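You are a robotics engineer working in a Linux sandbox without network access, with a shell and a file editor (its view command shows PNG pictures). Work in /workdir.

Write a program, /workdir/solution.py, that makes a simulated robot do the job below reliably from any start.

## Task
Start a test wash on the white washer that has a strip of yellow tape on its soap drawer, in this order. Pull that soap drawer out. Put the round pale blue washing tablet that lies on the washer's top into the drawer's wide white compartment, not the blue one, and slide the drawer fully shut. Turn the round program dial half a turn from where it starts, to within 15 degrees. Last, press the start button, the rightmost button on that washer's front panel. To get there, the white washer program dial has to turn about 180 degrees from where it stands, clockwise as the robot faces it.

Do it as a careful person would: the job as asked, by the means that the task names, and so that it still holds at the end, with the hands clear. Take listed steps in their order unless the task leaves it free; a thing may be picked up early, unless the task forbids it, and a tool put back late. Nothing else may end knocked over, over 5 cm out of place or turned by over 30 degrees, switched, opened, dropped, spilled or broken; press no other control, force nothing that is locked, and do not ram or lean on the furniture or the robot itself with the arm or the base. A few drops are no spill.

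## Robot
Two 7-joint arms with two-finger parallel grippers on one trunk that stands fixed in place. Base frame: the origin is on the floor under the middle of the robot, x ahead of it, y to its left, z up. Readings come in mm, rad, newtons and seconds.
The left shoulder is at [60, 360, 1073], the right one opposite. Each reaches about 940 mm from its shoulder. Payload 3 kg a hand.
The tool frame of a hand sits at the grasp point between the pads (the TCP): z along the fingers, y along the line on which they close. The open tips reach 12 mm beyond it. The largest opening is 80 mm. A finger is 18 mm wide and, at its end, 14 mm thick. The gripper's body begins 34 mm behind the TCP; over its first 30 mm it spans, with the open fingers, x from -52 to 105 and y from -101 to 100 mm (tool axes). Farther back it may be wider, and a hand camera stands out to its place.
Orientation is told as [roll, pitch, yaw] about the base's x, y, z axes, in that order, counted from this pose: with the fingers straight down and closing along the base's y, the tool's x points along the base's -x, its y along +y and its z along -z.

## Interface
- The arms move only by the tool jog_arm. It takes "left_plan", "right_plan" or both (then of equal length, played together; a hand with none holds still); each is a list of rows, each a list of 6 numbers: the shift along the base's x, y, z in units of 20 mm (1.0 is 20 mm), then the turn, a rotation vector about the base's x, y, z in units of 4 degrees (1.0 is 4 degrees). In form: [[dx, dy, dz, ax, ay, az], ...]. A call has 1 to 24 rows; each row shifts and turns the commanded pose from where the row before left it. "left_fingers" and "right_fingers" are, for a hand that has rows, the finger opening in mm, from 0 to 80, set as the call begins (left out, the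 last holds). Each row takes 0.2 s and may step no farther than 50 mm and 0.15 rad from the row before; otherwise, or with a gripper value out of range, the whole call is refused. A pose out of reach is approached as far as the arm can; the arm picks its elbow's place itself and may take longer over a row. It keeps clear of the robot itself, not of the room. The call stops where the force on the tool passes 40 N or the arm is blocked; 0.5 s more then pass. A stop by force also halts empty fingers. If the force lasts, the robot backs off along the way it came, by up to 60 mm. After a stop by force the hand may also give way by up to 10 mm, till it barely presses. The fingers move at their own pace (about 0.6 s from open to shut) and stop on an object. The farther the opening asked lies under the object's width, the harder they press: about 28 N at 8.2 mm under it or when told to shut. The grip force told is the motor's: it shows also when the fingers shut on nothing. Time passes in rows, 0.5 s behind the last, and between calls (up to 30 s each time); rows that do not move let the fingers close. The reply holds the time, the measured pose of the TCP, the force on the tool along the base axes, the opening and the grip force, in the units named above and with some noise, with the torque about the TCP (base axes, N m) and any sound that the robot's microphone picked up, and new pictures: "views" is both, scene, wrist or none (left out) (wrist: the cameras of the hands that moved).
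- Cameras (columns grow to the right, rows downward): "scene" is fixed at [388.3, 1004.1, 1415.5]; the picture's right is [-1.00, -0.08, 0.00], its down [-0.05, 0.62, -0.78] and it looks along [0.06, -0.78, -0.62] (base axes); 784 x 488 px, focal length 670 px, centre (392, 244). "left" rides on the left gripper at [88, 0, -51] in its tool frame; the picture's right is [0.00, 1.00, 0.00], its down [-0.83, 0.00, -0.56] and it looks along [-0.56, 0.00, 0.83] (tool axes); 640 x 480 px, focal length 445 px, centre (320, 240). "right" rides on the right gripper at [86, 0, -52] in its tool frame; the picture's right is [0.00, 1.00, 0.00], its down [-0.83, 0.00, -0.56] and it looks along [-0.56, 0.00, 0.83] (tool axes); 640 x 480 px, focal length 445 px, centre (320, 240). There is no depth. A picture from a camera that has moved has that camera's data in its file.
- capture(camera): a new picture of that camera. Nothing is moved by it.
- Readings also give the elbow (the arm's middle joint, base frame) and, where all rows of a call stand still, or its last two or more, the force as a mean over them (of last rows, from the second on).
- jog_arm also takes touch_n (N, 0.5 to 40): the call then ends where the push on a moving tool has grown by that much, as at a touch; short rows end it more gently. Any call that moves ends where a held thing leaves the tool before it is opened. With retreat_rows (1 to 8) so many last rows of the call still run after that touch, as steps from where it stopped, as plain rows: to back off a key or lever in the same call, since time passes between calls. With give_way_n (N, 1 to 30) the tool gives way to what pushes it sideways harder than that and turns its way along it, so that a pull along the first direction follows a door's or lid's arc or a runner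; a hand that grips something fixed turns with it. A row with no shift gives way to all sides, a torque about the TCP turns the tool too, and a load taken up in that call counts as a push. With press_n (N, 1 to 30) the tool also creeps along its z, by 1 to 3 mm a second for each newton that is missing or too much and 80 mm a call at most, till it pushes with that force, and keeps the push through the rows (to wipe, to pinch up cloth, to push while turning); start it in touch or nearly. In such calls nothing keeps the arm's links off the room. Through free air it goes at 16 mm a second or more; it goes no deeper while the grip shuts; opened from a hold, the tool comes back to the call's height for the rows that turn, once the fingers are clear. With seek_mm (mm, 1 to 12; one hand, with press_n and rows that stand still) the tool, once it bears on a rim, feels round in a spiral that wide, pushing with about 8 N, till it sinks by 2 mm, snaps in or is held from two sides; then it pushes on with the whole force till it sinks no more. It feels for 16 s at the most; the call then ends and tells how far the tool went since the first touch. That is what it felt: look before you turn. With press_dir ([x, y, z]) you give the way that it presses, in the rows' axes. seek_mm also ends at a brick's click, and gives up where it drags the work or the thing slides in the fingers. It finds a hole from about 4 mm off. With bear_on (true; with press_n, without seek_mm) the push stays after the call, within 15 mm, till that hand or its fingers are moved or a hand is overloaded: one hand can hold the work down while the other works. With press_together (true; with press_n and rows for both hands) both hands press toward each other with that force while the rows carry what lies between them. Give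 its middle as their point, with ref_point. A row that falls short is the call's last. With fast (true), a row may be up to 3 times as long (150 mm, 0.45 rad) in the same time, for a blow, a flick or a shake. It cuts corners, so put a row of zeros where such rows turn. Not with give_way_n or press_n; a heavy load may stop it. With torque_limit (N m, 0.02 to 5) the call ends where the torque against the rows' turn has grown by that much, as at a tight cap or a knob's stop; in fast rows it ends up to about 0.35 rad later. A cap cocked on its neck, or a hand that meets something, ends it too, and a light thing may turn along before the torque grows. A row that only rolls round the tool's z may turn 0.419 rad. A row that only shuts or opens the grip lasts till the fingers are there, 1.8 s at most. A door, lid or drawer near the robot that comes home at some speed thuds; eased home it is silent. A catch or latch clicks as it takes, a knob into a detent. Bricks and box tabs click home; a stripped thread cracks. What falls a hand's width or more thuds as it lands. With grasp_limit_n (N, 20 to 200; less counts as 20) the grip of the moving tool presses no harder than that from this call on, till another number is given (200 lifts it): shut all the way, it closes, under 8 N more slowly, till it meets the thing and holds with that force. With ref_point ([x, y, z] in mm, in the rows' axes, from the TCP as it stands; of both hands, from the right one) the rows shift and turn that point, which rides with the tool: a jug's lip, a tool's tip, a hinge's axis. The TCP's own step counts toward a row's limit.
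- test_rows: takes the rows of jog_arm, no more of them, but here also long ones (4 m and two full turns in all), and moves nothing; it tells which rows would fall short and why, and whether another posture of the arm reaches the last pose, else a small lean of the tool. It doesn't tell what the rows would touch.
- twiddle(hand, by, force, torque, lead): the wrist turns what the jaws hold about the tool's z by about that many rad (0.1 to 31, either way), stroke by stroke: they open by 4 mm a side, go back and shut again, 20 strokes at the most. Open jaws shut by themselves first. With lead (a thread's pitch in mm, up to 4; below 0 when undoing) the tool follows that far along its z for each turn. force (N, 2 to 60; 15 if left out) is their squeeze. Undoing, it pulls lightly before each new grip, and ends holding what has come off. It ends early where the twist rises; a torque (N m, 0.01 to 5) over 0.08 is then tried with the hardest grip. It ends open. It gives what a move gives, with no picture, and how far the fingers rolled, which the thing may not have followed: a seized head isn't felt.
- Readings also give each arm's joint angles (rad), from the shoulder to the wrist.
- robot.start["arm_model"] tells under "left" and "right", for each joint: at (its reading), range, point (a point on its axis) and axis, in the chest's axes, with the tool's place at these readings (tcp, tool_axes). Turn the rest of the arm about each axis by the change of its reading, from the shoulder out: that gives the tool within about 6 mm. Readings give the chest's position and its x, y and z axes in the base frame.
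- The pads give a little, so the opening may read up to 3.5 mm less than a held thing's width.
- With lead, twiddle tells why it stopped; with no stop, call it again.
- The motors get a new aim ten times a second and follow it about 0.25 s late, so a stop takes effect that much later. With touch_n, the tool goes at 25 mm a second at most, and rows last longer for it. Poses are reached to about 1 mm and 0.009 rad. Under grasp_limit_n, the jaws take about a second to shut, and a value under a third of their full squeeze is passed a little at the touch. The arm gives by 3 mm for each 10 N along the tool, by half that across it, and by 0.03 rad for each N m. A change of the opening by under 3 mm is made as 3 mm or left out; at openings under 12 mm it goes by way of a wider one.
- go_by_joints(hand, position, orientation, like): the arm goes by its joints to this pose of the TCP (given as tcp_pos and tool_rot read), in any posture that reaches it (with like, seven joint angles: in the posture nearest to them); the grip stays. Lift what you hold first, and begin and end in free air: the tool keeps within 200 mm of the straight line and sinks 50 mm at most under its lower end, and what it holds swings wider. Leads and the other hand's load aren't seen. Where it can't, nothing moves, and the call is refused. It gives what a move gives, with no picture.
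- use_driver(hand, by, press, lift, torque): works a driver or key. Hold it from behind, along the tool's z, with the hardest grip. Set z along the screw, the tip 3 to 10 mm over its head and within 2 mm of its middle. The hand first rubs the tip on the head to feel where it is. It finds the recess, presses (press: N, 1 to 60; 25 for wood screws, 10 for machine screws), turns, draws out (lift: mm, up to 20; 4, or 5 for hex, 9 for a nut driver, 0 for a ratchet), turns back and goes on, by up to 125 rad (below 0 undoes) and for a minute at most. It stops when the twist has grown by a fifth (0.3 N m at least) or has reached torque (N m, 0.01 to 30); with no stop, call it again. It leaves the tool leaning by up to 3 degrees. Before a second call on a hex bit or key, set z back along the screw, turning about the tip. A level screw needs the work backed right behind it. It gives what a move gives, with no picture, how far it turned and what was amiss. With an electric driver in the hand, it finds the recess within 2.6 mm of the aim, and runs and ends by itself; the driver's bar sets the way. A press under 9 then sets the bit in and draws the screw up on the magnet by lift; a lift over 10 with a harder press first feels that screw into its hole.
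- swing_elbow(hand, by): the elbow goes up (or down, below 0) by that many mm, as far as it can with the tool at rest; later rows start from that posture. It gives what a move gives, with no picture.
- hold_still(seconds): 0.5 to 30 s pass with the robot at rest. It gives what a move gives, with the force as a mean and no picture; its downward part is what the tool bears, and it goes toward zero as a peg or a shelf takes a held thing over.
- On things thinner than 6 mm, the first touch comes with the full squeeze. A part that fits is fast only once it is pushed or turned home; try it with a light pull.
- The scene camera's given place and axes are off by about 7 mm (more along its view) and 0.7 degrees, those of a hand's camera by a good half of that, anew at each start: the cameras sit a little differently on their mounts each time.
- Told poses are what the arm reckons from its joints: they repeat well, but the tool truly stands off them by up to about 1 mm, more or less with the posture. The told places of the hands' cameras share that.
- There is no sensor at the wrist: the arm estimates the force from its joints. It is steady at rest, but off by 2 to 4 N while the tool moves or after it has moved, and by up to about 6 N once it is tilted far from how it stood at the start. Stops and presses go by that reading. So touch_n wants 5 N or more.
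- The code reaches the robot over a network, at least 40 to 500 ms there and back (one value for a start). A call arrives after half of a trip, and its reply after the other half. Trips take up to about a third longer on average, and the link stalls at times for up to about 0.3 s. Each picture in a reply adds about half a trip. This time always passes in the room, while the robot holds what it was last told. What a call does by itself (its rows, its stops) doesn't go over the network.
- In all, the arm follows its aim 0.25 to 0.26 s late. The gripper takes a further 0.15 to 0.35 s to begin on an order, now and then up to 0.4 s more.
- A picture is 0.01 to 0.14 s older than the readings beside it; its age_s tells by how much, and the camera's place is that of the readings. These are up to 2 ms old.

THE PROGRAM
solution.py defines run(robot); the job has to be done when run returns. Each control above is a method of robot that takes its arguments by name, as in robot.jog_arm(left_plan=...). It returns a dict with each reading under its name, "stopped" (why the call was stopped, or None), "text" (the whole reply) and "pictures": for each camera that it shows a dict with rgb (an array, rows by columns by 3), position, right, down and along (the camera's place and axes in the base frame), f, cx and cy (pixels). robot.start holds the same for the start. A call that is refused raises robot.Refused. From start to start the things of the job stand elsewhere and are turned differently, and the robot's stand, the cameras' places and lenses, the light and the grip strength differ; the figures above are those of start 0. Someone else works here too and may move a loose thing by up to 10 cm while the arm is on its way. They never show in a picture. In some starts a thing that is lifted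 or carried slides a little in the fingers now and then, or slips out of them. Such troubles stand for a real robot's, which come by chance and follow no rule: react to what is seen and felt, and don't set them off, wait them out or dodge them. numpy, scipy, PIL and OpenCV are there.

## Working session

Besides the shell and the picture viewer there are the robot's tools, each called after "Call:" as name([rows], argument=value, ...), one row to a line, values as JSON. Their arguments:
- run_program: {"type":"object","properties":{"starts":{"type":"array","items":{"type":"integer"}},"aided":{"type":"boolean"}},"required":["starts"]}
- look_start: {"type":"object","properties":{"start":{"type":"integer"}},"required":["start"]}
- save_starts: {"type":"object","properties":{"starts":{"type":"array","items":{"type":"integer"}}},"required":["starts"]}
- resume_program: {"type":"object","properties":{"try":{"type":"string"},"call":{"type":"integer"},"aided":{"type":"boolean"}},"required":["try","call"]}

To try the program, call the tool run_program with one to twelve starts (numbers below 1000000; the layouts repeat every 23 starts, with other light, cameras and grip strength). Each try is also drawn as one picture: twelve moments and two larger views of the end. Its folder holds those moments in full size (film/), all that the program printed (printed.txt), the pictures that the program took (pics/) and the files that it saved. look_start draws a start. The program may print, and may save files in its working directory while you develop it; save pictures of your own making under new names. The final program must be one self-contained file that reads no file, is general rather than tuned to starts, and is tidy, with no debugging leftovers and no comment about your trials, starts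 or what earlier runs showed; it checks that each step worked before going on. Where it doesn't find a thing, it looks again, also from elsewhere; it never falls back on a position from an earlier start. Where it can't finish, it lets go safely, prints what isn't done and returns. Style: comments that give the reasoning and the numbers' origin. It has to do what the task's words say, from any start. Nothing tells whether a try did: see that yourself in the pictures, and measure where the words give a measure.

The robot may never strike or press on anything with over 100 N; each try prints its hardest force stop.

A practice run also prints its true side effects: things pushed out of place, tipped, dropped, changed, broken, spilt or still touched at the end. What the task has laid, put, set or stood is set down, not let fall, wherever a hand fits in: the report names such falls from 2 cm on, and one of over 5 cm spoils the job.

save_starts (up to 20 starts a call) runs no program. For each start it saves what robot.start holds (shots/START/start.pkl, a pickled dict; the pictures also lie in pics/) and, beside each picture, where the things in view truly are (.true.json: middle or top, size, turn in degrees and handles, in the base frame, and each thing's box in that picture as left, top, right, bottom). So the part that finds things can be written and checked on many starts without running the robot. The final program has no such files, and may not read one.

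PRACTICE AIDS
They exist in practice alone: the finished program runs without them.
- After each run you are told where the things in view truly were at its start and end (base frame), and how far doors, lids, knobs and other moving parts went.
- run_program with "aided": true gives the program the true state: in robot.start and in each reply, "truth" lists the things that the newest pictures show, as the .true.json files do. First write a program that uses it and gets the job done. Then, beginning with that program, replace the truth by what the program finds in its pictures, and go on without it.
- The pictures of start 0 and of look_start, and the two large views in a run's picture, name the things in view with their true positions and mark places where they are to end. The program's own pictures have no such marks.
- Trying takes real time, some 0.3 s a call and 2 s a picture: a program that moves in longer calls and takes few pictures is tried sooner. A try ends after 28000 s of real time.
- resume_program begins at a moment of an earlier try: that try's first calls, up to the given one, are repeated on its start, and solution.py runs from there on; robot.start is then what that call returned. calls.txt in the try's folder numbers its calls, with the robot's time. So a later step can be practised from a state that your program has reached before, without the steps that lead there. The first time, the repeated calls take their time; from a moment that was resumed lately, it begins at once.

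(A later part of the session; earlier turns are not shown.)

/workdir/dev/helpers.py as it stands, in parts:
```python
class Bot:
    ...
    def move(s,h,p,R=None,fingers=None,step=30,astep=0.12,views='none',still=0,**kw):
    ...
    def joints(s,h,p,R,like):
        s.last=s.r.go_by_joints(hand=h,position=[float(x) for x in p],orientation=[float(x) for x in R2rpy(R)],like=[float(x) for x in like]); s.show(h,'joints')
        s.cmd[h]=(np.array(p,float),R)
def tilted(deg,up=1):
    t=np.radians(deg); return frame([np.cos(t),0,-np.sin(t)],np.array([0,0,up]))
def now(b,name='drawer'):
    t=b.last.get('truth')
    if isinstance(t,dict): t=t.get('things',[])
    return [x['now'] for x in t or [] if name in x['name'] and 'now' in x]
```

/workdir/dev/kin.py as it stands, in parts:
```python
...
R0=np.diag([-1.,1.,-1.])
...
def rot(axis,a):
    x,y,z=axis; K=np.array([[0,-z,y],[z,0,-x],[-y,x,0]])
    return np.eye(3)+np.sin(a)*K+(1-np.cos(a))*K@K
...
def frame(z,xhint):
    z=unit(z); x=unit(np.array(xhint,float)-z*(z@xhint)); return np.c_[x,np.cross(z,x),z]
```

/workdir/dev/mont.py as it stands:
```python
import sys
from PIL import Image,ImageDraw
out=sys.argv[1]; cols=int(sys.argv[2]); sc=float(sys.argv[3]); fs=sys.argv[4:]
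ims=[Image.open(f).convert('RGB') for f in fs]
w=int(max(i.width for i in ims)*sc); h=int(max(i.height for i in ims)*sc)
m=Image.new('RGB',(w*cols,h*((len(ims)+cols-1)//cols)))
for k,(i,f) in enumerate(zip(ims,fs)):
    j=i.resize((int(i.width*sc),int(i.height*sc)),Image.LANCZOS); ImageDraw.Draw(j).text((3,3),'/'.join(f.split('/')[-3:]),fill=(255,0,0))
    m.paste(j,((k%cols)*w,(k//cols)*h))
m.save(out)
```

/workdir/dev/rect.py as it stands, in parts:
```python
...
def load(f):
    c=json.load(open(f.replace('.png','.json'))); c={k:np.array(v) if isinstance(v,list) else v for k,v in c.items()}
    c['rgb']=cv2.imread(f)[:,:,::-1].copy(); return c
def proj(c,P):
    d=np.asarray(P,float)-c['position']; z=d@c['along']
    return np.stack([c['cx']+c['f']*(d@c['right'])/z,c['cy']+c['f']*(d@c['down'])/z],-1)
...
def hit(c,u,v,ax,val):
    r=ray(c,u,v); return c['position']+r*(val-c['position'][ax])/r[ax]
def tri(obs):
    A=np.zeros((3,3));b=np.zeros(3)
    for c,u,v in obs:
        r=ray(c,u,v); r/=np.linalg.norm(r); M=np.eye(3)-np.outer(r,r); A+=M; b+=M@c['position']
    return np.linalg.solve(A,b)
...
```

View /workdir/pics/m.png

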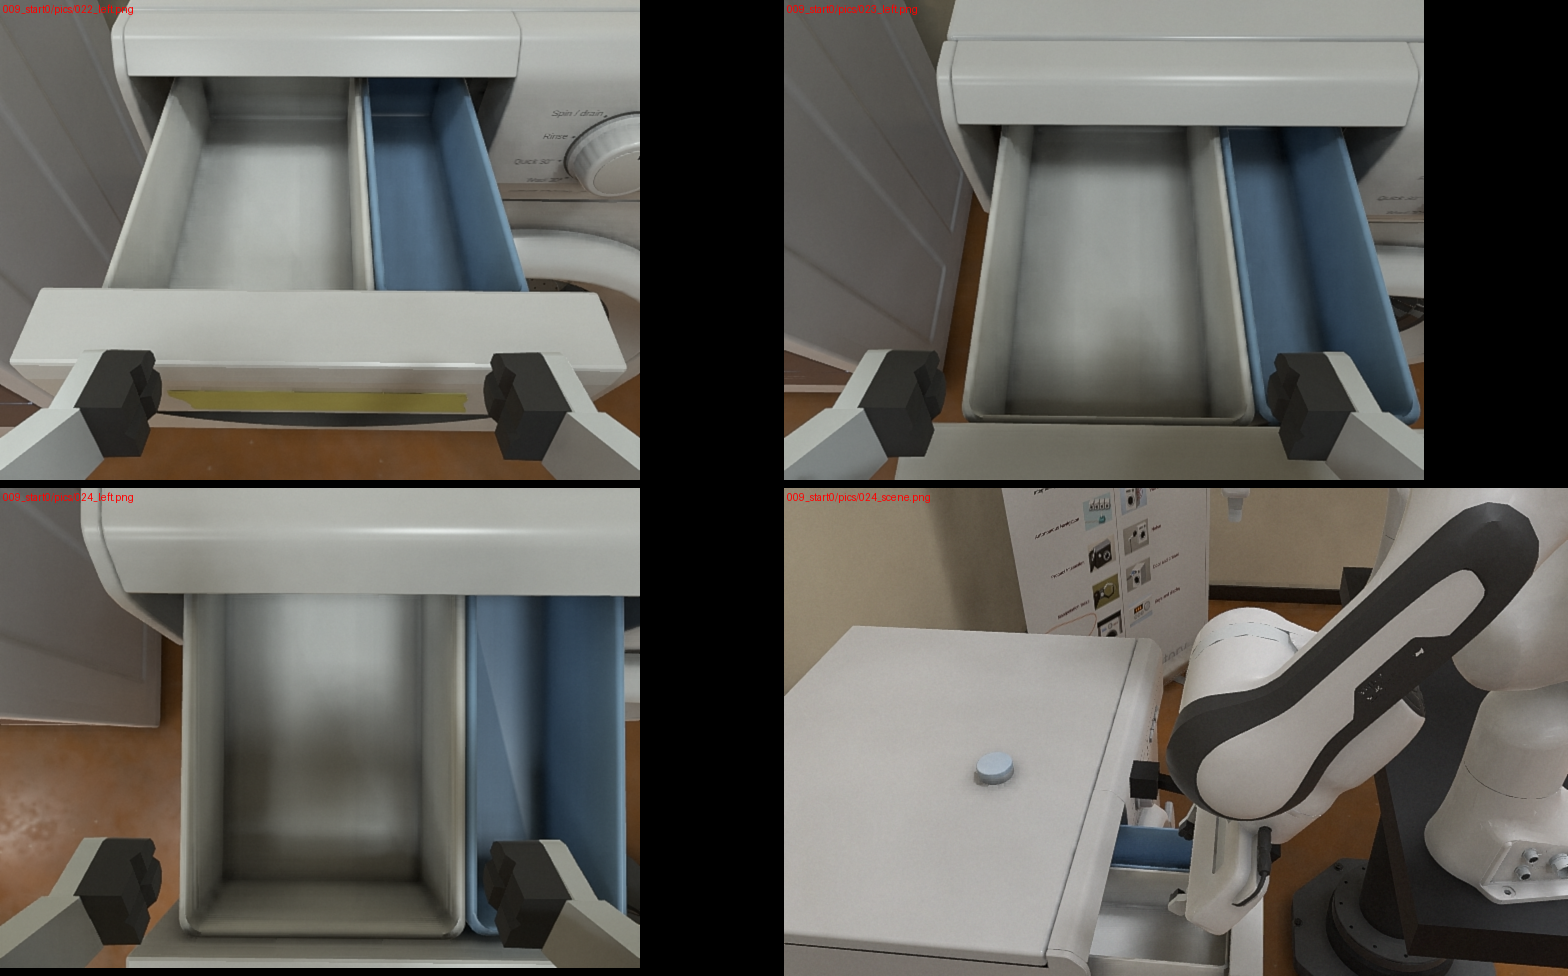

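```bash
cd /workdir/dev; python3 -c "
from rect import *
np.set_printoptions(precision=1,suppress=True)
A,B,C=[load(f'../runs/009_start0/pics/0{i}_left.png') for i in (22,23,24)]
print('front-left rim',tri([(B,181,418),(C,182,440)]))
print('front div rim',tri([(B,468,421),(C,463,443)]))
print('floor front-left', tri([(B,226,411),(C,222,394)]))
for z in (795,800,805,810,815):
  print(z,'left rim',hit(A,177,78,2,z),hit(A,104,288,2,z),hit(B,219,126,2,z),hit(B,180,412,2,z),hit(C,184,107,2,z))
  print(z,'right rim',hit(A,468,78,2,z),hit(A,527,291,2,z),hit(B,556,128,2,z),hit(B,636,412,2,z),hit(C,624,109,2,z))
  print(z,'div',hit(A,361,78,2,z),hit(A,374,290,2,z),hit(B,438,128,2,z),hit(B,471,412,2,z),hit(C,466,108,2,z))
print('fascia lower-left',tri([(A,128,75),(B,177,123),(C,130,105)]))
print('front top back-left',tri([(A,42,289),(B,126,424),(C,129,468)]))
print('front top',hit(A,42,289,2,832),hit(A,11,360,2,832),hit(A,598,294,2,832),hit(A,625,366,2,832))
"

```

```text
front-left rim [392.6 615.5 807.7]
front div rim [391.6 500.4 808.4]
floor front-left [398.5 606.6 768.8]
795 left rim [572.6 620.8 795. ] [407.1 623.8 795. ] [552.3 618.8 795. ] [395.8 619.9 795. ] [533.6 619.3 795. ]
795 right rim [572.  420.5 795. ] [405.5 424.8 795. ] [550.7 422.6 795. ] [396.3 423.2 795. ] [532.8 424.5 795. ]
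795 div [572.3 494.  795. ] [406.  496.4 795. ] [550.8 491.1 795. ] [396.1 494.3 795. ] [533.2 494.5 795. ]
800 left rim [565.2 618.  800. ] [404.2 621.  800. ] [548.1 617.4 800. ] [395.4 618.4 800. ] [532.  617.8 800. ]
800 right rim [564.7 423.3 800. ] [402.8 427.5 800. ] [546.6 425.9 800. ] [395.9 426.5 800. ] [531.3 427.9 800. ]
800 div [564.9 494.7 800. ] [403.2 497.1 800. ] [546.6 492.8 800. ] [395.7 495.8 800. ] [531.7 496.1 800. ]
805 left rim [557.9 615.3 805. ] [401.4 618.2 805. ] [543.9 615.9 805. ] [395.  616.9 805. ] [530.5 616.2 805. ]
805 right rim [557.4 426.  805. ] [400.  430.1 805. ] [542.4 429.2 805. ] [395.5 429.8 805. ] [529.7 431.4 805. ]
805 div [557.6 495.4 805. ] [400.4 497.8 805. ] [542.4 494.4 805. ] [395.3 497.4 805. ] [530.1 497.8 805. ]
810 left rim [550.6 612.6 810. ] [398.6 615.4 810. ] [539.7 614.4 810. ] [394.6 615.5 810. ] [528.9 614.7 810. ]
810 right rim [550.  428.7 810. ] [397.2 432.7 810. ] [538.2 432.6 810. ] [395.1 433.1 810. ] [528.2 434.8 810. ]
810 div [550.2 496.2 810. ] [397.6 498.4 810. ] [538.3 496.  810. ] [394.9 498.9 810. ] [528.6 499.4 810. ]
815 left rim [543.2 609.9 815. ] [395.7 612.6 815. ] [535.5 613.  815. ] [394.2 614.  815. ] [527.3 613.2 815. ]
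815 right rim [542.7 431.5 815. ] [394.4 435.3 815. ] [534.1 435.9 815. ] [394.7 436.4 815. ] [526.7 438.2 815. ]
815 div [542.9 496.9 815. ] [394.8 499.1 815. ] [534.1 497.7 815. ] [394.5 500.5 815. ] [527.  501.1 815. ]
fascia lower-left [523.3 628.7 830.8]
front top back-left [389.4 630.4 825.1]
front top [385.6 626.3 832. ] [358.  626.7 832. ] [383.6 418.2 832. ] [356.2 419.  832. ]
```

```bash
cd /workdir; cat > dev/e7.py <<'E'
def run(robot):
    b=Bot(robot)
    R=tilted(90,1) if False else R0
    b.move('left',[480,330,1080],R0,fingers=44)
    # right camera looks along +y horizontally
    t=np.radians(34.2); Rr=frame([0,np.cos(t),np.sin(t)],np.array([0,0,1.]))
    t=np.radians(-34.2); Rr=frame([0,np.cos(t),np.sin(t)],np.array([0,0,-1.]))
    b.move('right',[480,30,1100],R0)
    Rm=rot([0,0,1],np.pi/2)@R0
    b.move('right',[480,30,1100],Rm)
    b.move('right',[480,70,1100],Rr,views='wrist')
    b.move('left',[480,380,1080],rot([0,0,1],np.pi/2)@R0,views='none')
    b.last=robot.capture(camera='right'); print(b.last.keys())
    b.last=robot.hold_still(seconds=0.5)
    b.move('left',[480,380,1080],R0,views='none')
    b.move('left',[480,380,1080],rot([0,0,1],-np.pi/2)@R0,views='none')
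    b.last=robot.capture(camera='right')
E
cat dev/kin.py dev/helpers.py dev/e7.py > solution.py
```

```text
(no output)
```

Call:
run_program(starts=[0])

```text
start 0: the program ran to its end; ended at 23 s after 10 calls; force stops 0; side effects: none; picture: runs/010_start0/film.png
truly, at the start (base frame, mm): white washer soap drawer middle [574.0, 531.0, 770.0], slid to 0.0 (shut 0.0, open 170.0); washing tablet middle [687.0, 395.0, 857.0], turned -90.0 degrees; white washer program dial middle [508.0, 331.0, 777.0], turned to 0.0 degrees (shut 0.0, open 324.0); white washer start button middle [517.0, 153.0, 772.0], slid to -0.0 (shut 0.0, open 2.0); masking tape strip middle [518.0, 522.0, 792.0], turned -90.0 degrees; white washer no spin button middle [517.0, 186.0, 772.0], slid to -0.0 (shut 0.0, open 2.0); white washer rinse plus button middle [517.0, 209.0, 772.0], slid to -0.0 (shut 0.0, open 2.0)
truly, at the end (base frame, mm): white washer soap drawer middle [574.0, 531.0, 770.0], slid to 0.0 (shut 0.0, open 170.0); washing tablet middle [687.0, 395.0, 857.0], turned -90.0 degrees; white washer program dial middle [508.0, 331.0, 777.0], turned to 0.0 degrees (shut 0.0, open 324.0); white washer start button middle [517.0, 153.0, 772.0], slid to -0.0 (shut 0.0, open 2.0); masking tape strip middle [518.0, 522.0, 792.0], turned -90.0 degrees; white washer no spin button middle [517.0, 186.0, 772.0], slid to -0.0 (shut 0.0, open 2.0); white washer rinse plus button middle [517.0, 209.0, 772.0], slid to -0.0 (shut 0.0, open 2.0)
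truly, parts that move: white washer soap drawer slides from 0 (shut) to 170 (open) mm: 0 at the start, 0 to 0 on the way, 0 at the end; white washer program dial turns from 0 (shut) to 324 (open) degrees: 0 at the start, 0 to 0 on the way, 0 at the end; white washer start button slides from 0 (shut) to 2 (open) mm: -0 at the start, -0 to -0 on the way, -0 at the end; white washer no spin button slides from 0 (shut) to 2 (open) mm: -0 at the start, -0 to -0 on the way, -0 at the end; white washer rinse plus button slides from 0 (shut) to 2 (open) mm: -0 at the start, -0 to -0 on the way, -0 at the end
move t 1.7 [480.3, 329.8, 1080.4] z [ 0.  0. -1.] F [-1.1, 0.1, 0.7] M [-0.15, -0.09, -0.16] gap 43.9 0.1 q [ 0.21 -0.39 -0.13  2.46 -0.06  1.08  0.12]
move t 3.1 [479.7, 29.8, 1100.8] z [-0.  0. -1.] F [-0.6, 0.1, -0.4] M [0.09, -0.09, -0.01] gap 79.9 0.1 q [0.71 0.05 0.04 1.92 0.   1.16 0.75]
move t 6.8 [480.0, 30.4, 1100.2] z [-0. -0. -1.] F [1.0, -0.3, -0.8] M [0.03, 0.1, 0.2] gap 79.9 0.1 q [ 0.65  0.06  0.1   1.92 -0.    1.17 -0.82]
move t 9.4 [480.5, 70.2, 1100.5] z [ 0.    0.83 -0.56] F [0.5, -2.1, 0.6] M [0.04, -0.02, 0.05] gap 79.9 0.0 q [ 0.64 -0.04  0.04  2.22  1.33  0.72 -1.86]
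move t 13.2 [479.7, 381.2, 1080.2] z [-0.  0. -1.] F [0.0, -1.4, 0.1] M [-0.07, -0.05, -0.06] gap 43.9 0.0 q [-0.1  -0.39  0.05  2.46  0.02  1.08  1.51]
dict_keys(['stopped', 'text', 'taken', 'pictures'])
move t 18.6 [479.6, 380.6, 1079.9] z [-0.  0. -1.] F [-0.5, -0.3, 1.2] M [-0.13, 0.03, -0.1] gap 43.9 0.0 q [ 0.17 -0.4  -0.2   2.46 -0.09  1.08  0.02]
move t 22.2 [479.5, 380.9, 1080.3] z [-0.  0. -1.] F [-0.9, 0.6, -0.5] M [-0.23, -0.01, -0.15] gap 43.9 0.1 q [ 0.41 -0.43 -0.43  2.45 -0.2   1.1  -1.47]
```

```bash
cd /workdir; ls runs/010_start0/pics; python3 dev/mont.py pics/m.png 3 1 $(ls runs/010_start0/pics/*right.png | tail -3); for f in $(ls runs/010_start0/pics/*right.json | tail -3); do cat $f; echo; done
```

```text
000_left.json
000_left.png
000_right.json
000_right.png
000_scene.json
000_scene.png
005_right.json
005_right.png
008_right.json
008_right.png
013_right.json
013_right.png
{"position": [481.0, -21.5, 1057.7], "right": [-1.0, -0.0006, -0.0032], "down": [-0.0032, -0.0006, 1.0], "along": [-0.0006, 1.0, 0.0006], "f": 445.2, "cx": 320.0, "cy": 240.0, "age_s": 0.022}
{"position": [481.0, -21.8, 1057.9], "right": [-1.0, -0.0003, -0.0021], "down": [-0.0021, -0.0006, 1.0], "along": [-0.0003, 1.0, 0.0006], "f": 445.2, "cx": 320.0, "cy": 240.0, "age_s": 0.016}
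{"position": [481.0, -21.8, 1057.9], "right": [-1.0, -0.0004, -0.0022], "down": [-0.0022, -0.0007, 1.0], "along": [-0.0004, 1.0, 0.0007], "f": 445.2, "cx": 320.0, "cy": 240.0, "age_s": 0.027}
```

View /workdir/pics/m.png

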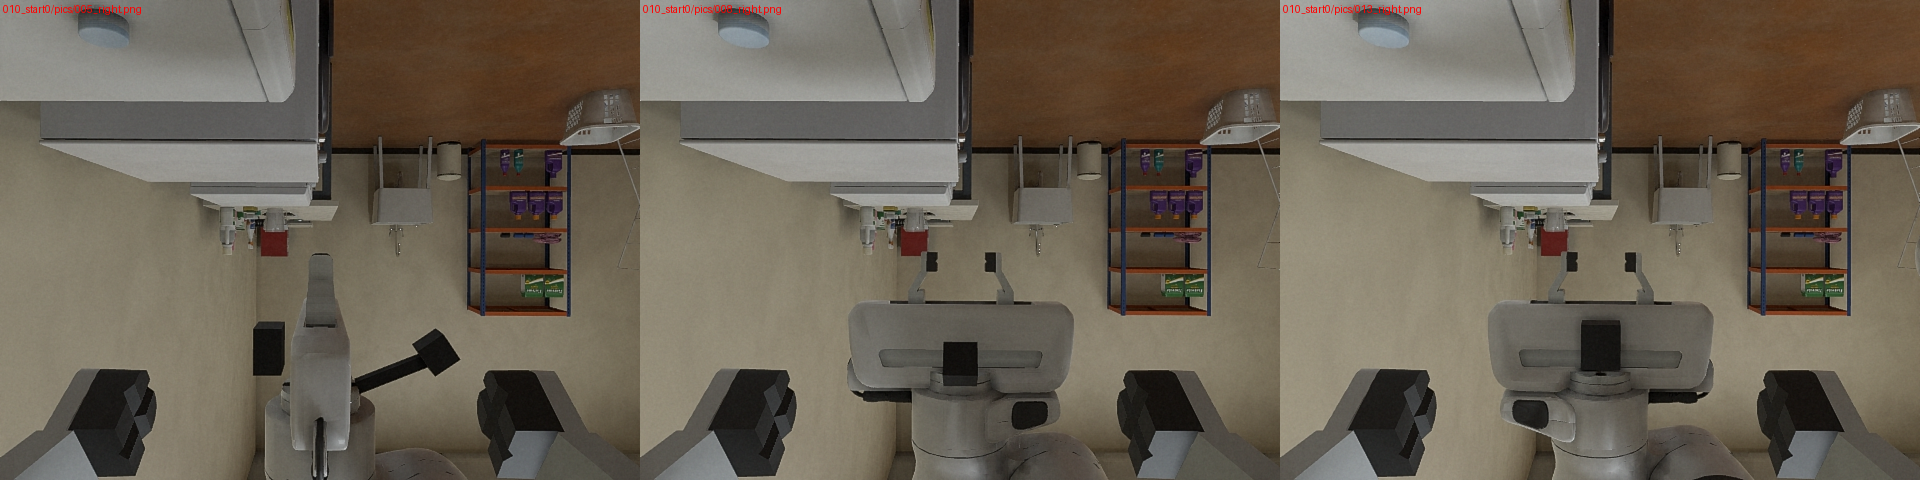

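```bash
cd /workdir/dev; python3 - <<'E'
from rect import *
out=[]
for n,y in (('005',329.8),('008',381.2),('013',380.9)):
    c=load(f'../runs/010_start0/pics/{n}_right.png'); s=2.5
    X,Z=np.meshgrid(np.arange(-125,125,1/s),np.arange(200,-30,-1/s))
    uv=proj(c,np.stack([480+X,np.full_like(X,y),1080+Z],-1)).astype(np.float32)-0.5
    im=cv2.remap(c['rgb'],uv[...,0],uv[...,1],cv2.INTER_CUBIC); im=(255*(im/255.)**0.7).astype(np.uint8)
    for x in range(-120,125,20):
        cv2.line(im,(int((x+125)*s),0),(int((x+125)*s),600),(255,0,0) if x==0 else (255,200,200),1); cv2.putText(im,str(x),(int((x+125)*s),12),0,0.4,(255,0,0))
    for z in range(-20,200,20):
        cv2.line(im,(0,int((200-z)*s)),(700,int((200-z)*s)),(255,0,0) if z==0 else (255,200,200),1); cv2.putText(im,str(z),(0,int((200-z)*s)),0,0.4,(255,0,0))
    out.append(im)
cv2.imwrite('../pics/m.png',np.hstack(out)[:,:,::-1])
E
```

```text
(no output)
```

View /workdir/pics/m.png

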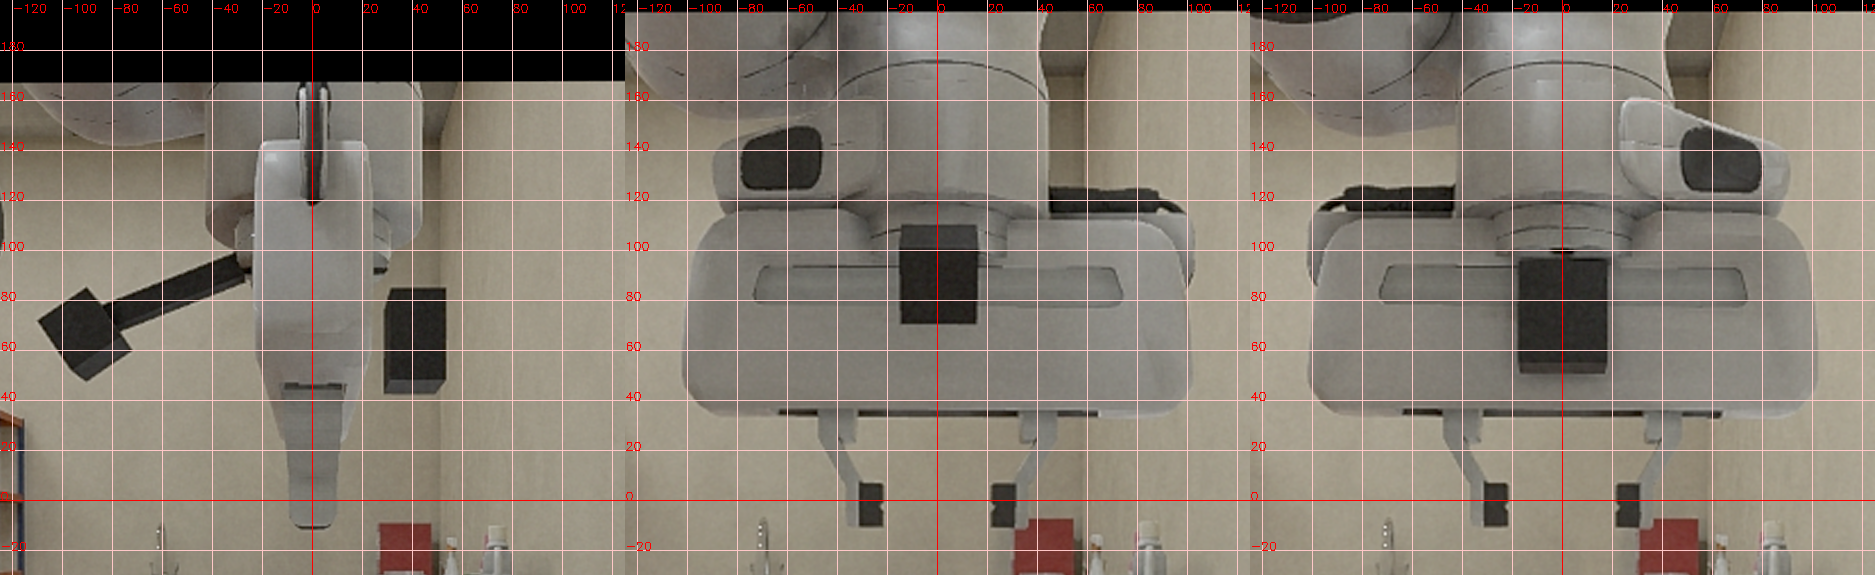

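```bash
cd /workdir; cat > dev/e8.py <<'E'
def run(robot):
    b=Bot(robot); h='left'
    b.move(h,[480,540,1060],tilted(55))
    b.joints(h,[560,450,1060],R0,[-0.2,-0.1,0,2.1,0,1.0,-0.2])
    b.move(h,[660,395,980],R0,views='wrist',fingers=80)
    b.move(h,[687,395,905],R0,views='wrist')
    b.move(h,[687,395,866],R0,step=5,touch_n=8,views='wrist')
    b.move(h,[687,395,855],R0,step=1,touch_n=6)
    b.move(h,[687,395,865],R0)
    b.move(h,[687,395,865],R0,fingers=0,still=6,views='wrist')
    b.move(h,[687,395,885],R0,views='wrist')
    b.move(h,[580,559,885],R0,views='wrist')
    b.move(h,[500,559,885],R0,views='wrist')
    b.move(h,[430,559,860],R0,views='both')
    b.move(h,[428,559,790],R0,step=4,touch_n=6,views='both')
    b.move(h,[428,559,770],R0,step=1,touch_n=6,views='both')
    p=b.cmd[h][0]+[0,0,2]
    b.move(h,p,R0)
    b.move(h,p,R0,fingers=50,still=4,views='wrist')
    b.move(h,[428,559,870],R0,step=10,views='wrist')
    b.move(h,[428,559,950],R0,views='wrist',fingers=80)
E
cat dev/kin.py dev/helpers.py dev/e8.py > solution.py; cat runs/009_start0/calls.txt | tail -3
```

```text
18 36.0 s jog_arm
19 37.9 s jog_arm
20 39.9 s jog_arm
```

Call:
resume_program(try="runs/009_start0", call=20, aided=true)

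```text
start 0: the program ran to its end; ended at 84 s after 18 calls; force stops 0; side effects: none; picture: runs/011_start0/film.png
truly, at the start (base frame, mm): white washer soap drawer middle [574.0, 531.0, 770.0], slid to 0.0 (shut 0.0, open 170.0); washing tablet middle [687.0, 395.0, 857.0], turned -90.0 degrees; white washer program dial middle [508.0, 331.0, 777.0], turned to 0.0 degrees (shut 0.0, open 324.0); white washer start button middle [517.0, 153.0, 772.0], slid to -0.0 (shut 0.0, open 2.0); masking tape strip middle [518.0, 522.0, 792.0], turned -90.0 degrees; white washer no spin button middle [517.0, 186.0, 772.0], slid to -0.0 (shut 0.0, open 2.0); white washer rinse plus button middle [517.0, 209.0, 772.0], slid to -0.0 (shut 0.0, open 2.0)
truly, at the end (base frame, mm): white washer soap drawer middle [406.0, 532.0, 770.0], slid to 168.0 (shut 0.0, open 170.0); washing tablet middle [428.0, 558.0, 755.0], turned -90.0 degrees; white washer soap drawer top [459.0, 559.0, 746.0], turned -90.0 degrees; white washer program dial middle [508.0, 331.0, 777.0], turned to 0.0 degrees (shut 0.0, open 324.0); white washer start button middle [517.0, 153.0, 772.0], slid to -0.0 (shut 0.0, open 2.0); white washer softener bay middle [490.0, 466.0, 771.0], slid to -0.0 (shut 0.0, open 12.0); white washer no spin button middle [517.0, 186.0, 772.0], slid to -0.0 (shut 0.0, open 2.0); white washer rinse plus button middle [517.0, 209.0, 772.0], slid to -0.0 (shut 0.0, open 2.0)
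truly, parts that move: white washer soap drawer slides from 0 (shut) to 170 (open) mm: 0 at the start, 0 to 169.5 on the way, 168 at the end; white washer program dial turns from 0 (shut) to 324 (open) degrees: 0 at the start, 0 to 0 on the way, 0 at the end; white washer start button slides from 0 (shut) to 2 (open) mm: -0 at the start, -0 to -0 on the way, -0 at the end; white washer no spin button slides from 0 (shut) to 2 (open) mm: -0 at the start, -0 to -0 on the way, -0 at the end; white washer rinse plus button slides from 0 (shut) to 2 (open) mm: -0 at the start, -0 to -0 on the way, -0 at the end; white washer softener bay slides from 0 (shut) to 12 (open) mm: -0 at the start, -0 to -0 on the way, -0 at the end; white washer door turns from 0 (shut) to 135 (open) degrees: 0 at the start, 0 to 0 on the way, 0 at the end
 0.08  1.91 -0.05  0.79 -0.03]
move t 52.9 [687.3, 395.3, 865.9] z [-0. -0. -1.] F [-1.3, 0.2, -0.3] M [-0.09, -0.31, 0.21] gap 79.6 0.0 q [-0.13  0.51  0.08  1.92 -0.05  0.72 -0.02]
move t 55.9 [687.1, 395.4, 859.9] z [ 0. -0. -1.] F [-0.1, -0.5, 0.4] M [0.0, 0.03, -0.01] gap 79.6 0.0 q [-0.13  0.52  0.08  1.92 -0.06  0.7  -0.02]
    ["stopped in row 10 (left hand): the force on the tool changed by as much as was asked; the commanded pose now lies on the row's line, as far along as the tool got"]
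move t 56.9 [687.3, 394.6, 864.7] z [-0. -0. -1.] F [0.4, 0.3, -2.0] M [-0.36, 0.07, -0.05] gap 79.6 0.1 q [-0.13  0.51  0.08  1.92 -0.05  0.71 -0.02]
move t 59.9 [687.2, 394.9, 864.5] z [ 0.  0. -1.] F [-0.2, -0.6, -0.9] M [-0.27, 0.02, 0.04] gap 42.8 27.5 q [-0.13  0.51  0.08  1.92 -0.06  0.72 -0.02]
move t 61.1 [686.8, 395.1, 884.1] z [-0.  0. -1.] F [-0.3, -0.5, -1.8] M [0.1, 0.05, -0.02] gap 42.8 27.7 q [-0.13  0.48  0.08  1.92 -0.06  0.75 -0.02]
move t 63.5 [579.5, 558.5, 885.1] z [ 0.  0. -1.] F [0.8, -0.8, -1.5] M [-0.06, 0.0, -0.25] gap 42.8 27.5 q [-0.36  0.3   0.    2.2  -0.01  0.64 -0.36]
move t 65.1 [499.6, 558.2, 884.3] z [ 0.  0. -1.] F [0.1, -1.4, -0.4] M [0.06, 0.0, -0.13] gap 42.8 27.9 q [-0.4   0.13 -0.02  2.46 -0.    0.55 -0.42]
move t 66.7 [429.8, 558.0, 860.3] z [ 0.  0. -1.] F [1.4, -0.6, -1.0] M [0.08, 0.07, 0.02] gap 42.8 27.3 q [-0.43  0.05 -0.06  2.67 -0.01  0.42 -0.48]
move t 71.5 [428.0, 558.6, 789.7] z [ 0.    0.01 -1.  ] F [-0.4, -0.2, 0.1] M [0.25, -0.07, 0.03] gap 42.8 27.8 q [-0.44  0.28 -0.04  2.64  0.03  0.22 -0.51]
move t 75.8 [428.5, 558.5, 777.8] z [ 0.  0. -1.] F [-0.6, 0.2, 1.1] M [-0.26, -0.02, 0.01] gap 42.8 27.3 q [-0.46  0.32 -0.03  2.63  0.04  0.18 -0.52]
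    ["stopped in row 16 (left hand): the force on the tool changed by as much as was asked; the commanded pose now lies on the row's line, as far along as the tool got"]
move t 77.2 [427.6, 558.5, 779.9] z [ 0.  0. -1.] F [0.0, -1.2, -0.8] M [-0.05, 0.05, -0.27] gap 42.8 27.5 q [-0.46  0.31 -0.03  2.64  0.04  0.19 -0.52]
move t 79.4 [427.7, 558.5, 779.8] z [ 0.  0. -1.] F [0.0, -1.2, -0.6] M [-0.04, 0.07, -0.26] gap 50.0 0.1 q [-0.46  0.31 -0.03  2.64  0.04  0.19 -0.52]
move t 82.4 [427.1, 559.4, 869.9] z [ 0.  0. -1.] F [1.2, -1.1, -1.3] M [0.15, 0.03, 0.03] gap 50.0 0.0 q [-0.44  0.02 -0.06  2.67 -0.    0.44 -0.5 ]
move t 84.0 [426.9, 558.9, 950.5] z [ 0.  0. -1.] F [0.1, -0.5, -1.8] M [-0.14, 0.21, -0.41] gap 79.9 0.1 q [-0.44 -0.2  -0.06  2.64 -0.02  0.7  -0.48]
```

```bash
cd /workdir; cat $(ls -d runs/*/ | tail -1)printed.txt | head -14 | cut -c1-200
```

```text
move t 42.2 [479.8, 539.9, 1059.6] z [ 0.57  0.01 -0.82] F [-0.2, 1.7, -1.3] M [-0.48, -0.08, -0.1] gap 79.6 0.1 q [-2.18  0.5   1.95  2.23  2.58 -0.56  0.07]
joints t 46.9 [559.6, 450.6, 1060.1] z [ 0.  0. -1.] F [-0.2, -1.4, -0.4] M [0.04, -0.17, -0.2] gap 79.6 0.1 q [-0.22 -0.1   0.04  2.22  0.    1.02 -0.18]
move t 48.7 [660.1, 395.1, 980.5] z [-0. -0. -1.] F [0.2, 0.6, 0.3] M [-0.21, 0.02, 0.07] gap 79.6 0.2 q [-0.15  0.26  0.09  1.97 -0.03  0.92 -0.04]
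move t 50.3 [687.2, 394.8, 904.5] z [-0. -0. -1.] F [0.7, 0.1, 0.9] M [-0.07, -0.04, 0.08] gap 79.6 0.0 q [-0.13  0.44  0.08  1.91 -0.05  0.79 -0.03]
move t 52.9 [687.3, 395.3, 865.9] z [-0. -0. -1.] F [-1.3, 0.2, -0.3] M [-0.09, -0.31, 0.21] gap 79.6 0.0 q [-0.13  0.51  0.08  1.92 -0.05  0.72 -0.02]
move t 55.9 [687.1, 395.4, 859.9] z [ 0. -0. -1.] F [-0.1, -0.5, 0.4] M [0.0, 0.03, -0.01] gap 79.6 0.0 q [-0.13  0.52  0.08  1.92 -0.06  0.7  -0.02]
    ["stopped in row 10 (left hand): the force on the tool changed by as much as was asked; the commanded pose now lies on the row's line, as far along as the tool got"]
move t 56.9 [687.3, 394.6, 864.7] z [-0. -0. -1.] F [0.4, 0.3, -2.0] M [-0.36, 0.07, -0.05] gap 79.6 0.1 q [-0.13  0.51  0.08  1.92 -0.05  0.71 -0.02]
move t 59.9 [687.2, 394.9, 864.5] z [ 0.  0. -1.] F [-0.2, -0.6, -0.9] M [-0.27, 0.02, 0.04] gap 42.8 27.5 q [-0.13  0.51  0.08  1.92 -0.06  0.72 -0.02]
move t 61.1 [686.8, 395.1, 884.1] z [-0.  0. -1.] F [-0.3, -0.5, -1.8] M [0.1, 0.05, -0.02] gap 42.8 27.7 q [-0.13  0.48  0.08  1.92 -0.06  0.75 -0.02]
move t 63.5 [579.5, 558.5, 885.1] z [ 0.  0. -1.] F [0.8, -0.8, -1.5] M [-0.06, 0.0, -0.25] gap 42.8 27.5 q [-0.36  0.3   0.    2.2  -0.01  0.64 -0.36]
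move t 65.1 [499.6, 558.2, 884.3] z [ 0.  0. -1.] F [0.1, -1.4, -0.4] M [0.06, 0.0, -0.13] gap 42.8 27.9 q [-0.4   0.13 -0.02  2.46 -0.    0.55 -0.42]
move t 66.7 [429.8, 558.0, 860.3] z [ 0.  0. -1.] F [1.4, -0.6, -1.0] M [0.08, 0.07, 0.02] gap 42.8 27.3 q [-0.43  0.05 -0.06  2.67 -0.01  0.42 -0.48]
move t 71.5 [428.0, 558.6, 789.7] z [ 0.    0.01 -1.  ] F [-0.4, -0.2, 0.1] M [0.25, -0.07, 0.03] gap 42.8 27.8 q [-0.44  0.28 -0.04  2.64  0.03  0.22 -0.51]
```

```bash
cd /workdir; python3 dev/mont.py pics/m.png 4 0.62 $(ls runs/011_start0/pics/*left.png | sed -n '1,4p;6,7p;9p;11,13p') $(ls runs/011_start0/pics/*scene.png | tail -2); tail -2 runs/011_start0/calls.txt
cat > dev/e9.py <<'E'
def run(robot):
    b=Bot(robot); h='left'; R=tilted(10); H=tilted(0)
    b.move(h,[480,540,1060],R0,fingers=0)
    b.joints(h,[500,540,1040],tilted(20),[-2.17,0.38,1.37,2.6,2.34,0.6,-0.13])
    b.move(h,[420,560,930],tilted(15))
    b.move(h,[322,560,880],tilted(15))
    b.move(h,[322,521,770],R,views='wrist')
    b.move(h,[322,440,790],R,views='wrist')
    b.move(h,[490,440,790],R,step=8,touch_n=15,views='wrist')
    b.move(h,[520,440,790],R,step=2,touch_n=12,views='both'); print(now(b))
    b.move(h,[440,440,800],H,views='wrist',fingers=80)
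    b.move(h,[440,331,790],H,views='wrist')
    b.move(h,[470,331,777],H,views='wrist')
    b.move(h,[440,250,790],H,views='wrist')
    b.move(h,[440,170,790],H,views='wrist')
    b.move(h,[470,153,772],H,views='wrist',fingers=0)
    b.move(h,[440,331,790],H)
E
cat dev/kin.py dev/helpers.py dev/e9.py > solution.py
```

```text
37 82.4 s jog_arm
38 84.0 s jog_arm
```

View /workdir/pics/m.png

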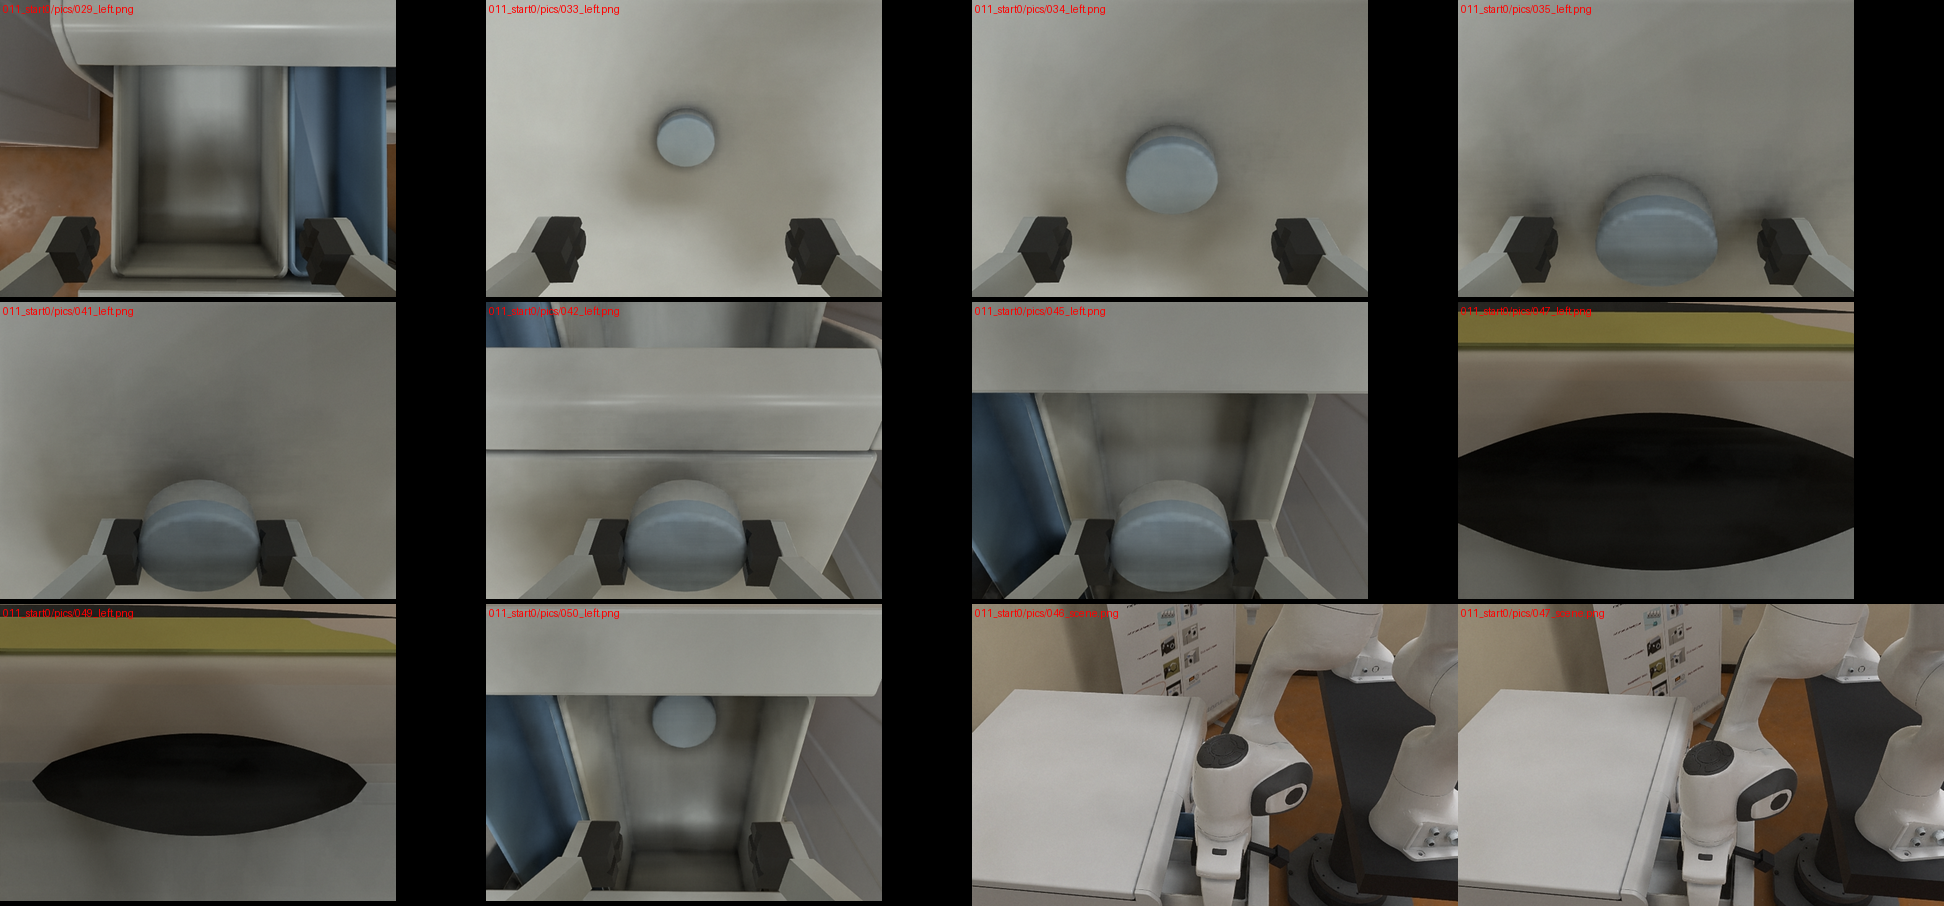

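Call:
resume_program(try="runs/011_start0", call=38, aided=true)

```text
start 0: the program ran to its end; ended at 136 s after 19 calls; force stops 0; side effects: none; picture: runs/012_start0/film.png
truly, at the start (base frame, mm): white washer soap drawer middle [574.0, 531.0, 770.0], slid to 0.0 (shut 0.0, open 170.0); washing tablet middle [687.0, 395.0, 857.0], turned -90.0 degrees; white washer program dial middle [508.0, 331.0, 777.0], turned to 0.0 degrees (shut 0.0, open 324.0); white washer start button middle [517.0, 153.0, 772.0], slid to -0.0 (shut 0.0, open 2.0); masking tape strip middle [518.0, 522.0, 792.0], turned -90.0 degrees; white washer no spin button middle [517.0, 186.0, 772.0], slid to -0.0 (shut 0.0, open 2.0); white washer rinse plus button middle [517.0, 209.0, 772.0], slid to -0.0 (shut 0.0, open 2.0)
truly, at the end (base frame, mm): white washer soap drawer middle [410.0, 532.0, 770.0], slid to 163.9 (shut 0.0, open 170.0); washing tablet middle [433.0, 558.0, 755.0], turned -90.0 degrees; white washer soap drawer top [463.0, 559.0, 746.0], turned -90.0 degrees; white washer program dial middle [508.0, 331.0, 777.0], turned to 0.0 degrees (shut 0.0, open 324.0); white washer start button middle [517.0, 153.0, 772.0], slid to -0.0 (shut 0.0, open 2.0); masking tape strip middle [354.0, 522.0, 792.0], turned -90.0 degrees; white washer softener bay middle [494.0, 466.0, 771.0], slid to -0.0 (shut 0.0, open 12.0); white washer rinse plus button middle [517.0, 209.0, 772.0], slid to -0.0 (shut 0.0, open 2.0); white washer no spin button middle [517.0, 186.0, 772.0], slid to -0.0 (shut 0.0, open 2.0); white washer door middle [526.0, 337.0, 468.0], turned to 0.0 degrees (shut 0.0, open 135.0)
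truly, parts that move: white washer soap drawer slides from 0 (shut) to 170 (open) mm: 0 at the start, 0 to 169.5 on the way, 163.9 at the end; white washer program dial turns from 0 (shut) to 324 (open) degrees: 0 at the start, 0 to 0 on the way, 0 at the end; white washer start button slides from 0 (shut) to 2 (open) mm: -0 at the start, -0 to -0 on the way, -0 at the end; white washer no spin button slides from 0 (shut) to 2 (open) mm: -0 at the start, -0 to -0 on the way, -0 at the end; white washer rinse plus button slides from 0 (shut) to 2 (open) mm: -0 at the start, -0 to -0 on the way, -0 at the end; white washer softener bay slides from 0 (shut) to 12 (open) mm: -0 at the start, -0 to -0 on the way, -0 at the end; white washer door turns from 0 (shut) to 135 (open) degrees: 0 at the start, 0 to 0 on the way, 0 at the end
8  0.78  2.86  1.67  0.53 -0.64]
    ["left hand out of reach, approached as far as the arm can: row 1 (row 1: the arm would meet the robot's body; short by 8.0 mm and 0.0 rad)"]
move t 125.9 [339.0, 484.7, 779.1] z [ 0.99  0.   -0.17] F [-0.9, 4.4, 0.3] M [-0.54, -0.14, -0.47] gap 0.0 21.5 q [-0.64  0.64 -0.26  2.94  2.25  1.79 -0.23]
[164.0]
move t 127.7 [339.0, 484.7, 779.1] z [ 0.99  0.   -0.17] F [-0.9, 4.3, 0.2] M [-0.55, -0.15, -0.47] gap 79.9 0.2 q [-0.64  0.64 -0.26  2.94  2.25  1.79 -0.23]
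    ["left hand out of reach, approached as far as the arm can: row 1 (row 1: the arm would meet the robot's body; short by 27.0 mm and 0.052 rad)"]
move t 128.9 [339.0, 484.7, 779.1] z [ 0.99  0.   -0.17] F [-0.9, 4.3, 0.2] M [-0.56, -0.16, -0.52] gap 79.9 0.0 q [-0.64  0.64 -0.26  2.94  2.25  1.79 -0.23]
    ["left hand out of reach, approached as far as the arm can: row 1 (row 1: the arm would meet the robot's body; short by 26.0 mm and 0.017 rad)"]
move t 130.1 [339.0, 484.7, 779.1] z [ 0.99  0.   -0.17] F [-0.8, 4.4, 0.2] M [-0.54, -0.15, -0.5] gap 79.9 0.0 q [-0.64  0.64 -0.26  2.94  2.25  1.79 -0.23]
    ["left hand out of reach, approached as far as the arm can: row 1 (row 1: the arm would meet the robot's body; short by 29.0 mm and 0.017 rad)"]
move t 131.3 [339.0, 484.7, 779.1] z [ 0.99  0.   -0.17] F [-0.8, 4.4, 0.2] M [-0.55, -0.15, -0.48] gap 79.9 0.0 q [-0.64  0.64 -0.26  2.94  2.25  1.79 -0.23]
    ["left hand out of reach, approached as far as the arm can: row 1 (row 1: the arm would meet the robot's body; short by 28.0 mm and 0.017 rad)"]
move t 132.5 [339.0, 484.7, 779.1] z [ 0.99  0.   -0.17] F [-0.8, 4.3, 0.3] M [-0.55, -0.13, -0.5] gap 79.9 0.1 q [-0.64  0.64 -0.26  2.94  2.25  1.79 -0.23]
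    ["left hand out of reach, approached as far as the arm can: row 1 (row 1: the arm would meet the robot's body; short by 28.0 mm and 0.017 rad)"]
move t 134.2 [339.0, 484.7, 779.1] z [ 0.99  0.   -0.17] F [-0.8, 4.3, 0.2] M [-0.53, -0.16, -0.49] gap 0.0 21.8 q [-0.64  0.64 -0.26  2.94  2.25  1.79 -0.23]
    ["left hand out of reach, approached as far as the arm can: row 1 (row 1: the arm would meet the robot's body; short by 30.0 mm and 0.017 rad)"]
move t 135.4 [339.0, 484.7, 779.1] z [ 0.99  0.   -0.17] F [-0.8, 4.4, 0.2] M [-0.54, -0.15, -0.51] gap 0.0 22.2 q [-0.64  0.64 -0.26  2.94  2.25  1.79 -0.23]
    ["left hand out of reach, approached as far as the arm can: row 1 (row 1: the arm would meet the robot's body; short by 26.0 mm and 0.017 rad)"]
```

```bash
cd /workdir; d=$(ls -d runs/*/ | tail -1); cat ${d}printed.txt | head -5 | cut -c1-200; python3 dev/mont.py pics/m.png 3 1 $(ls ${d}pics/*left.png | tail -6)
```

```text
move t 86.2 [480.4, 540.0, 1060.0] z [ 0. -0. -1.] F [-0.2, -1.2, -1.2] M [0.11, 0.08, -0.08] gap 0.0 21.4 q [-0.38 -0.26 -0.03  2.39 -0.    1.01 -0.4 ]
joints t 90.8 [499.9, 539.9, 1039.5] z [ 0.94  0.   -0.34] F [0.7, 3.3, -0.9] M [-0.44, 0.04, -0.34] gap 0.0 22.4 q [-2.44  0.71  1.95  2.56  2.73  0.19 -0.33]
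move t 92.7 [419.2, 560.1, 929.5] z [ 0.97 -0.   -0.26] F [-0.1, 3.1, -1.7] M [-0.34, -0.28, -0.28] gap 0.0 21.9 q [-2.52  0.9   1.56  2.79  2.29  0.4  -0.37]
move t 94.3 [321.6, 559.3, 880.1] z [ 0.97  0.   -0.26] F [0.8, 4.2, -0.8] M [-0.4, -0.21, -0.38] gap 0.0 22.0 q [-2.86  1.03  1.41  2.96  1.74  0.3  -0.19]
move t 95.9 [322.1, 519.9, 769.5] z [ 0.99 -0.   -0.17] F [0.4, 4.8, -0.1] M [-0.48, -0.27, -0.26] gap 0.0 21.3 q [-2.57  1.23  0.81  2.8   1.58  0.47 -0.54]
```

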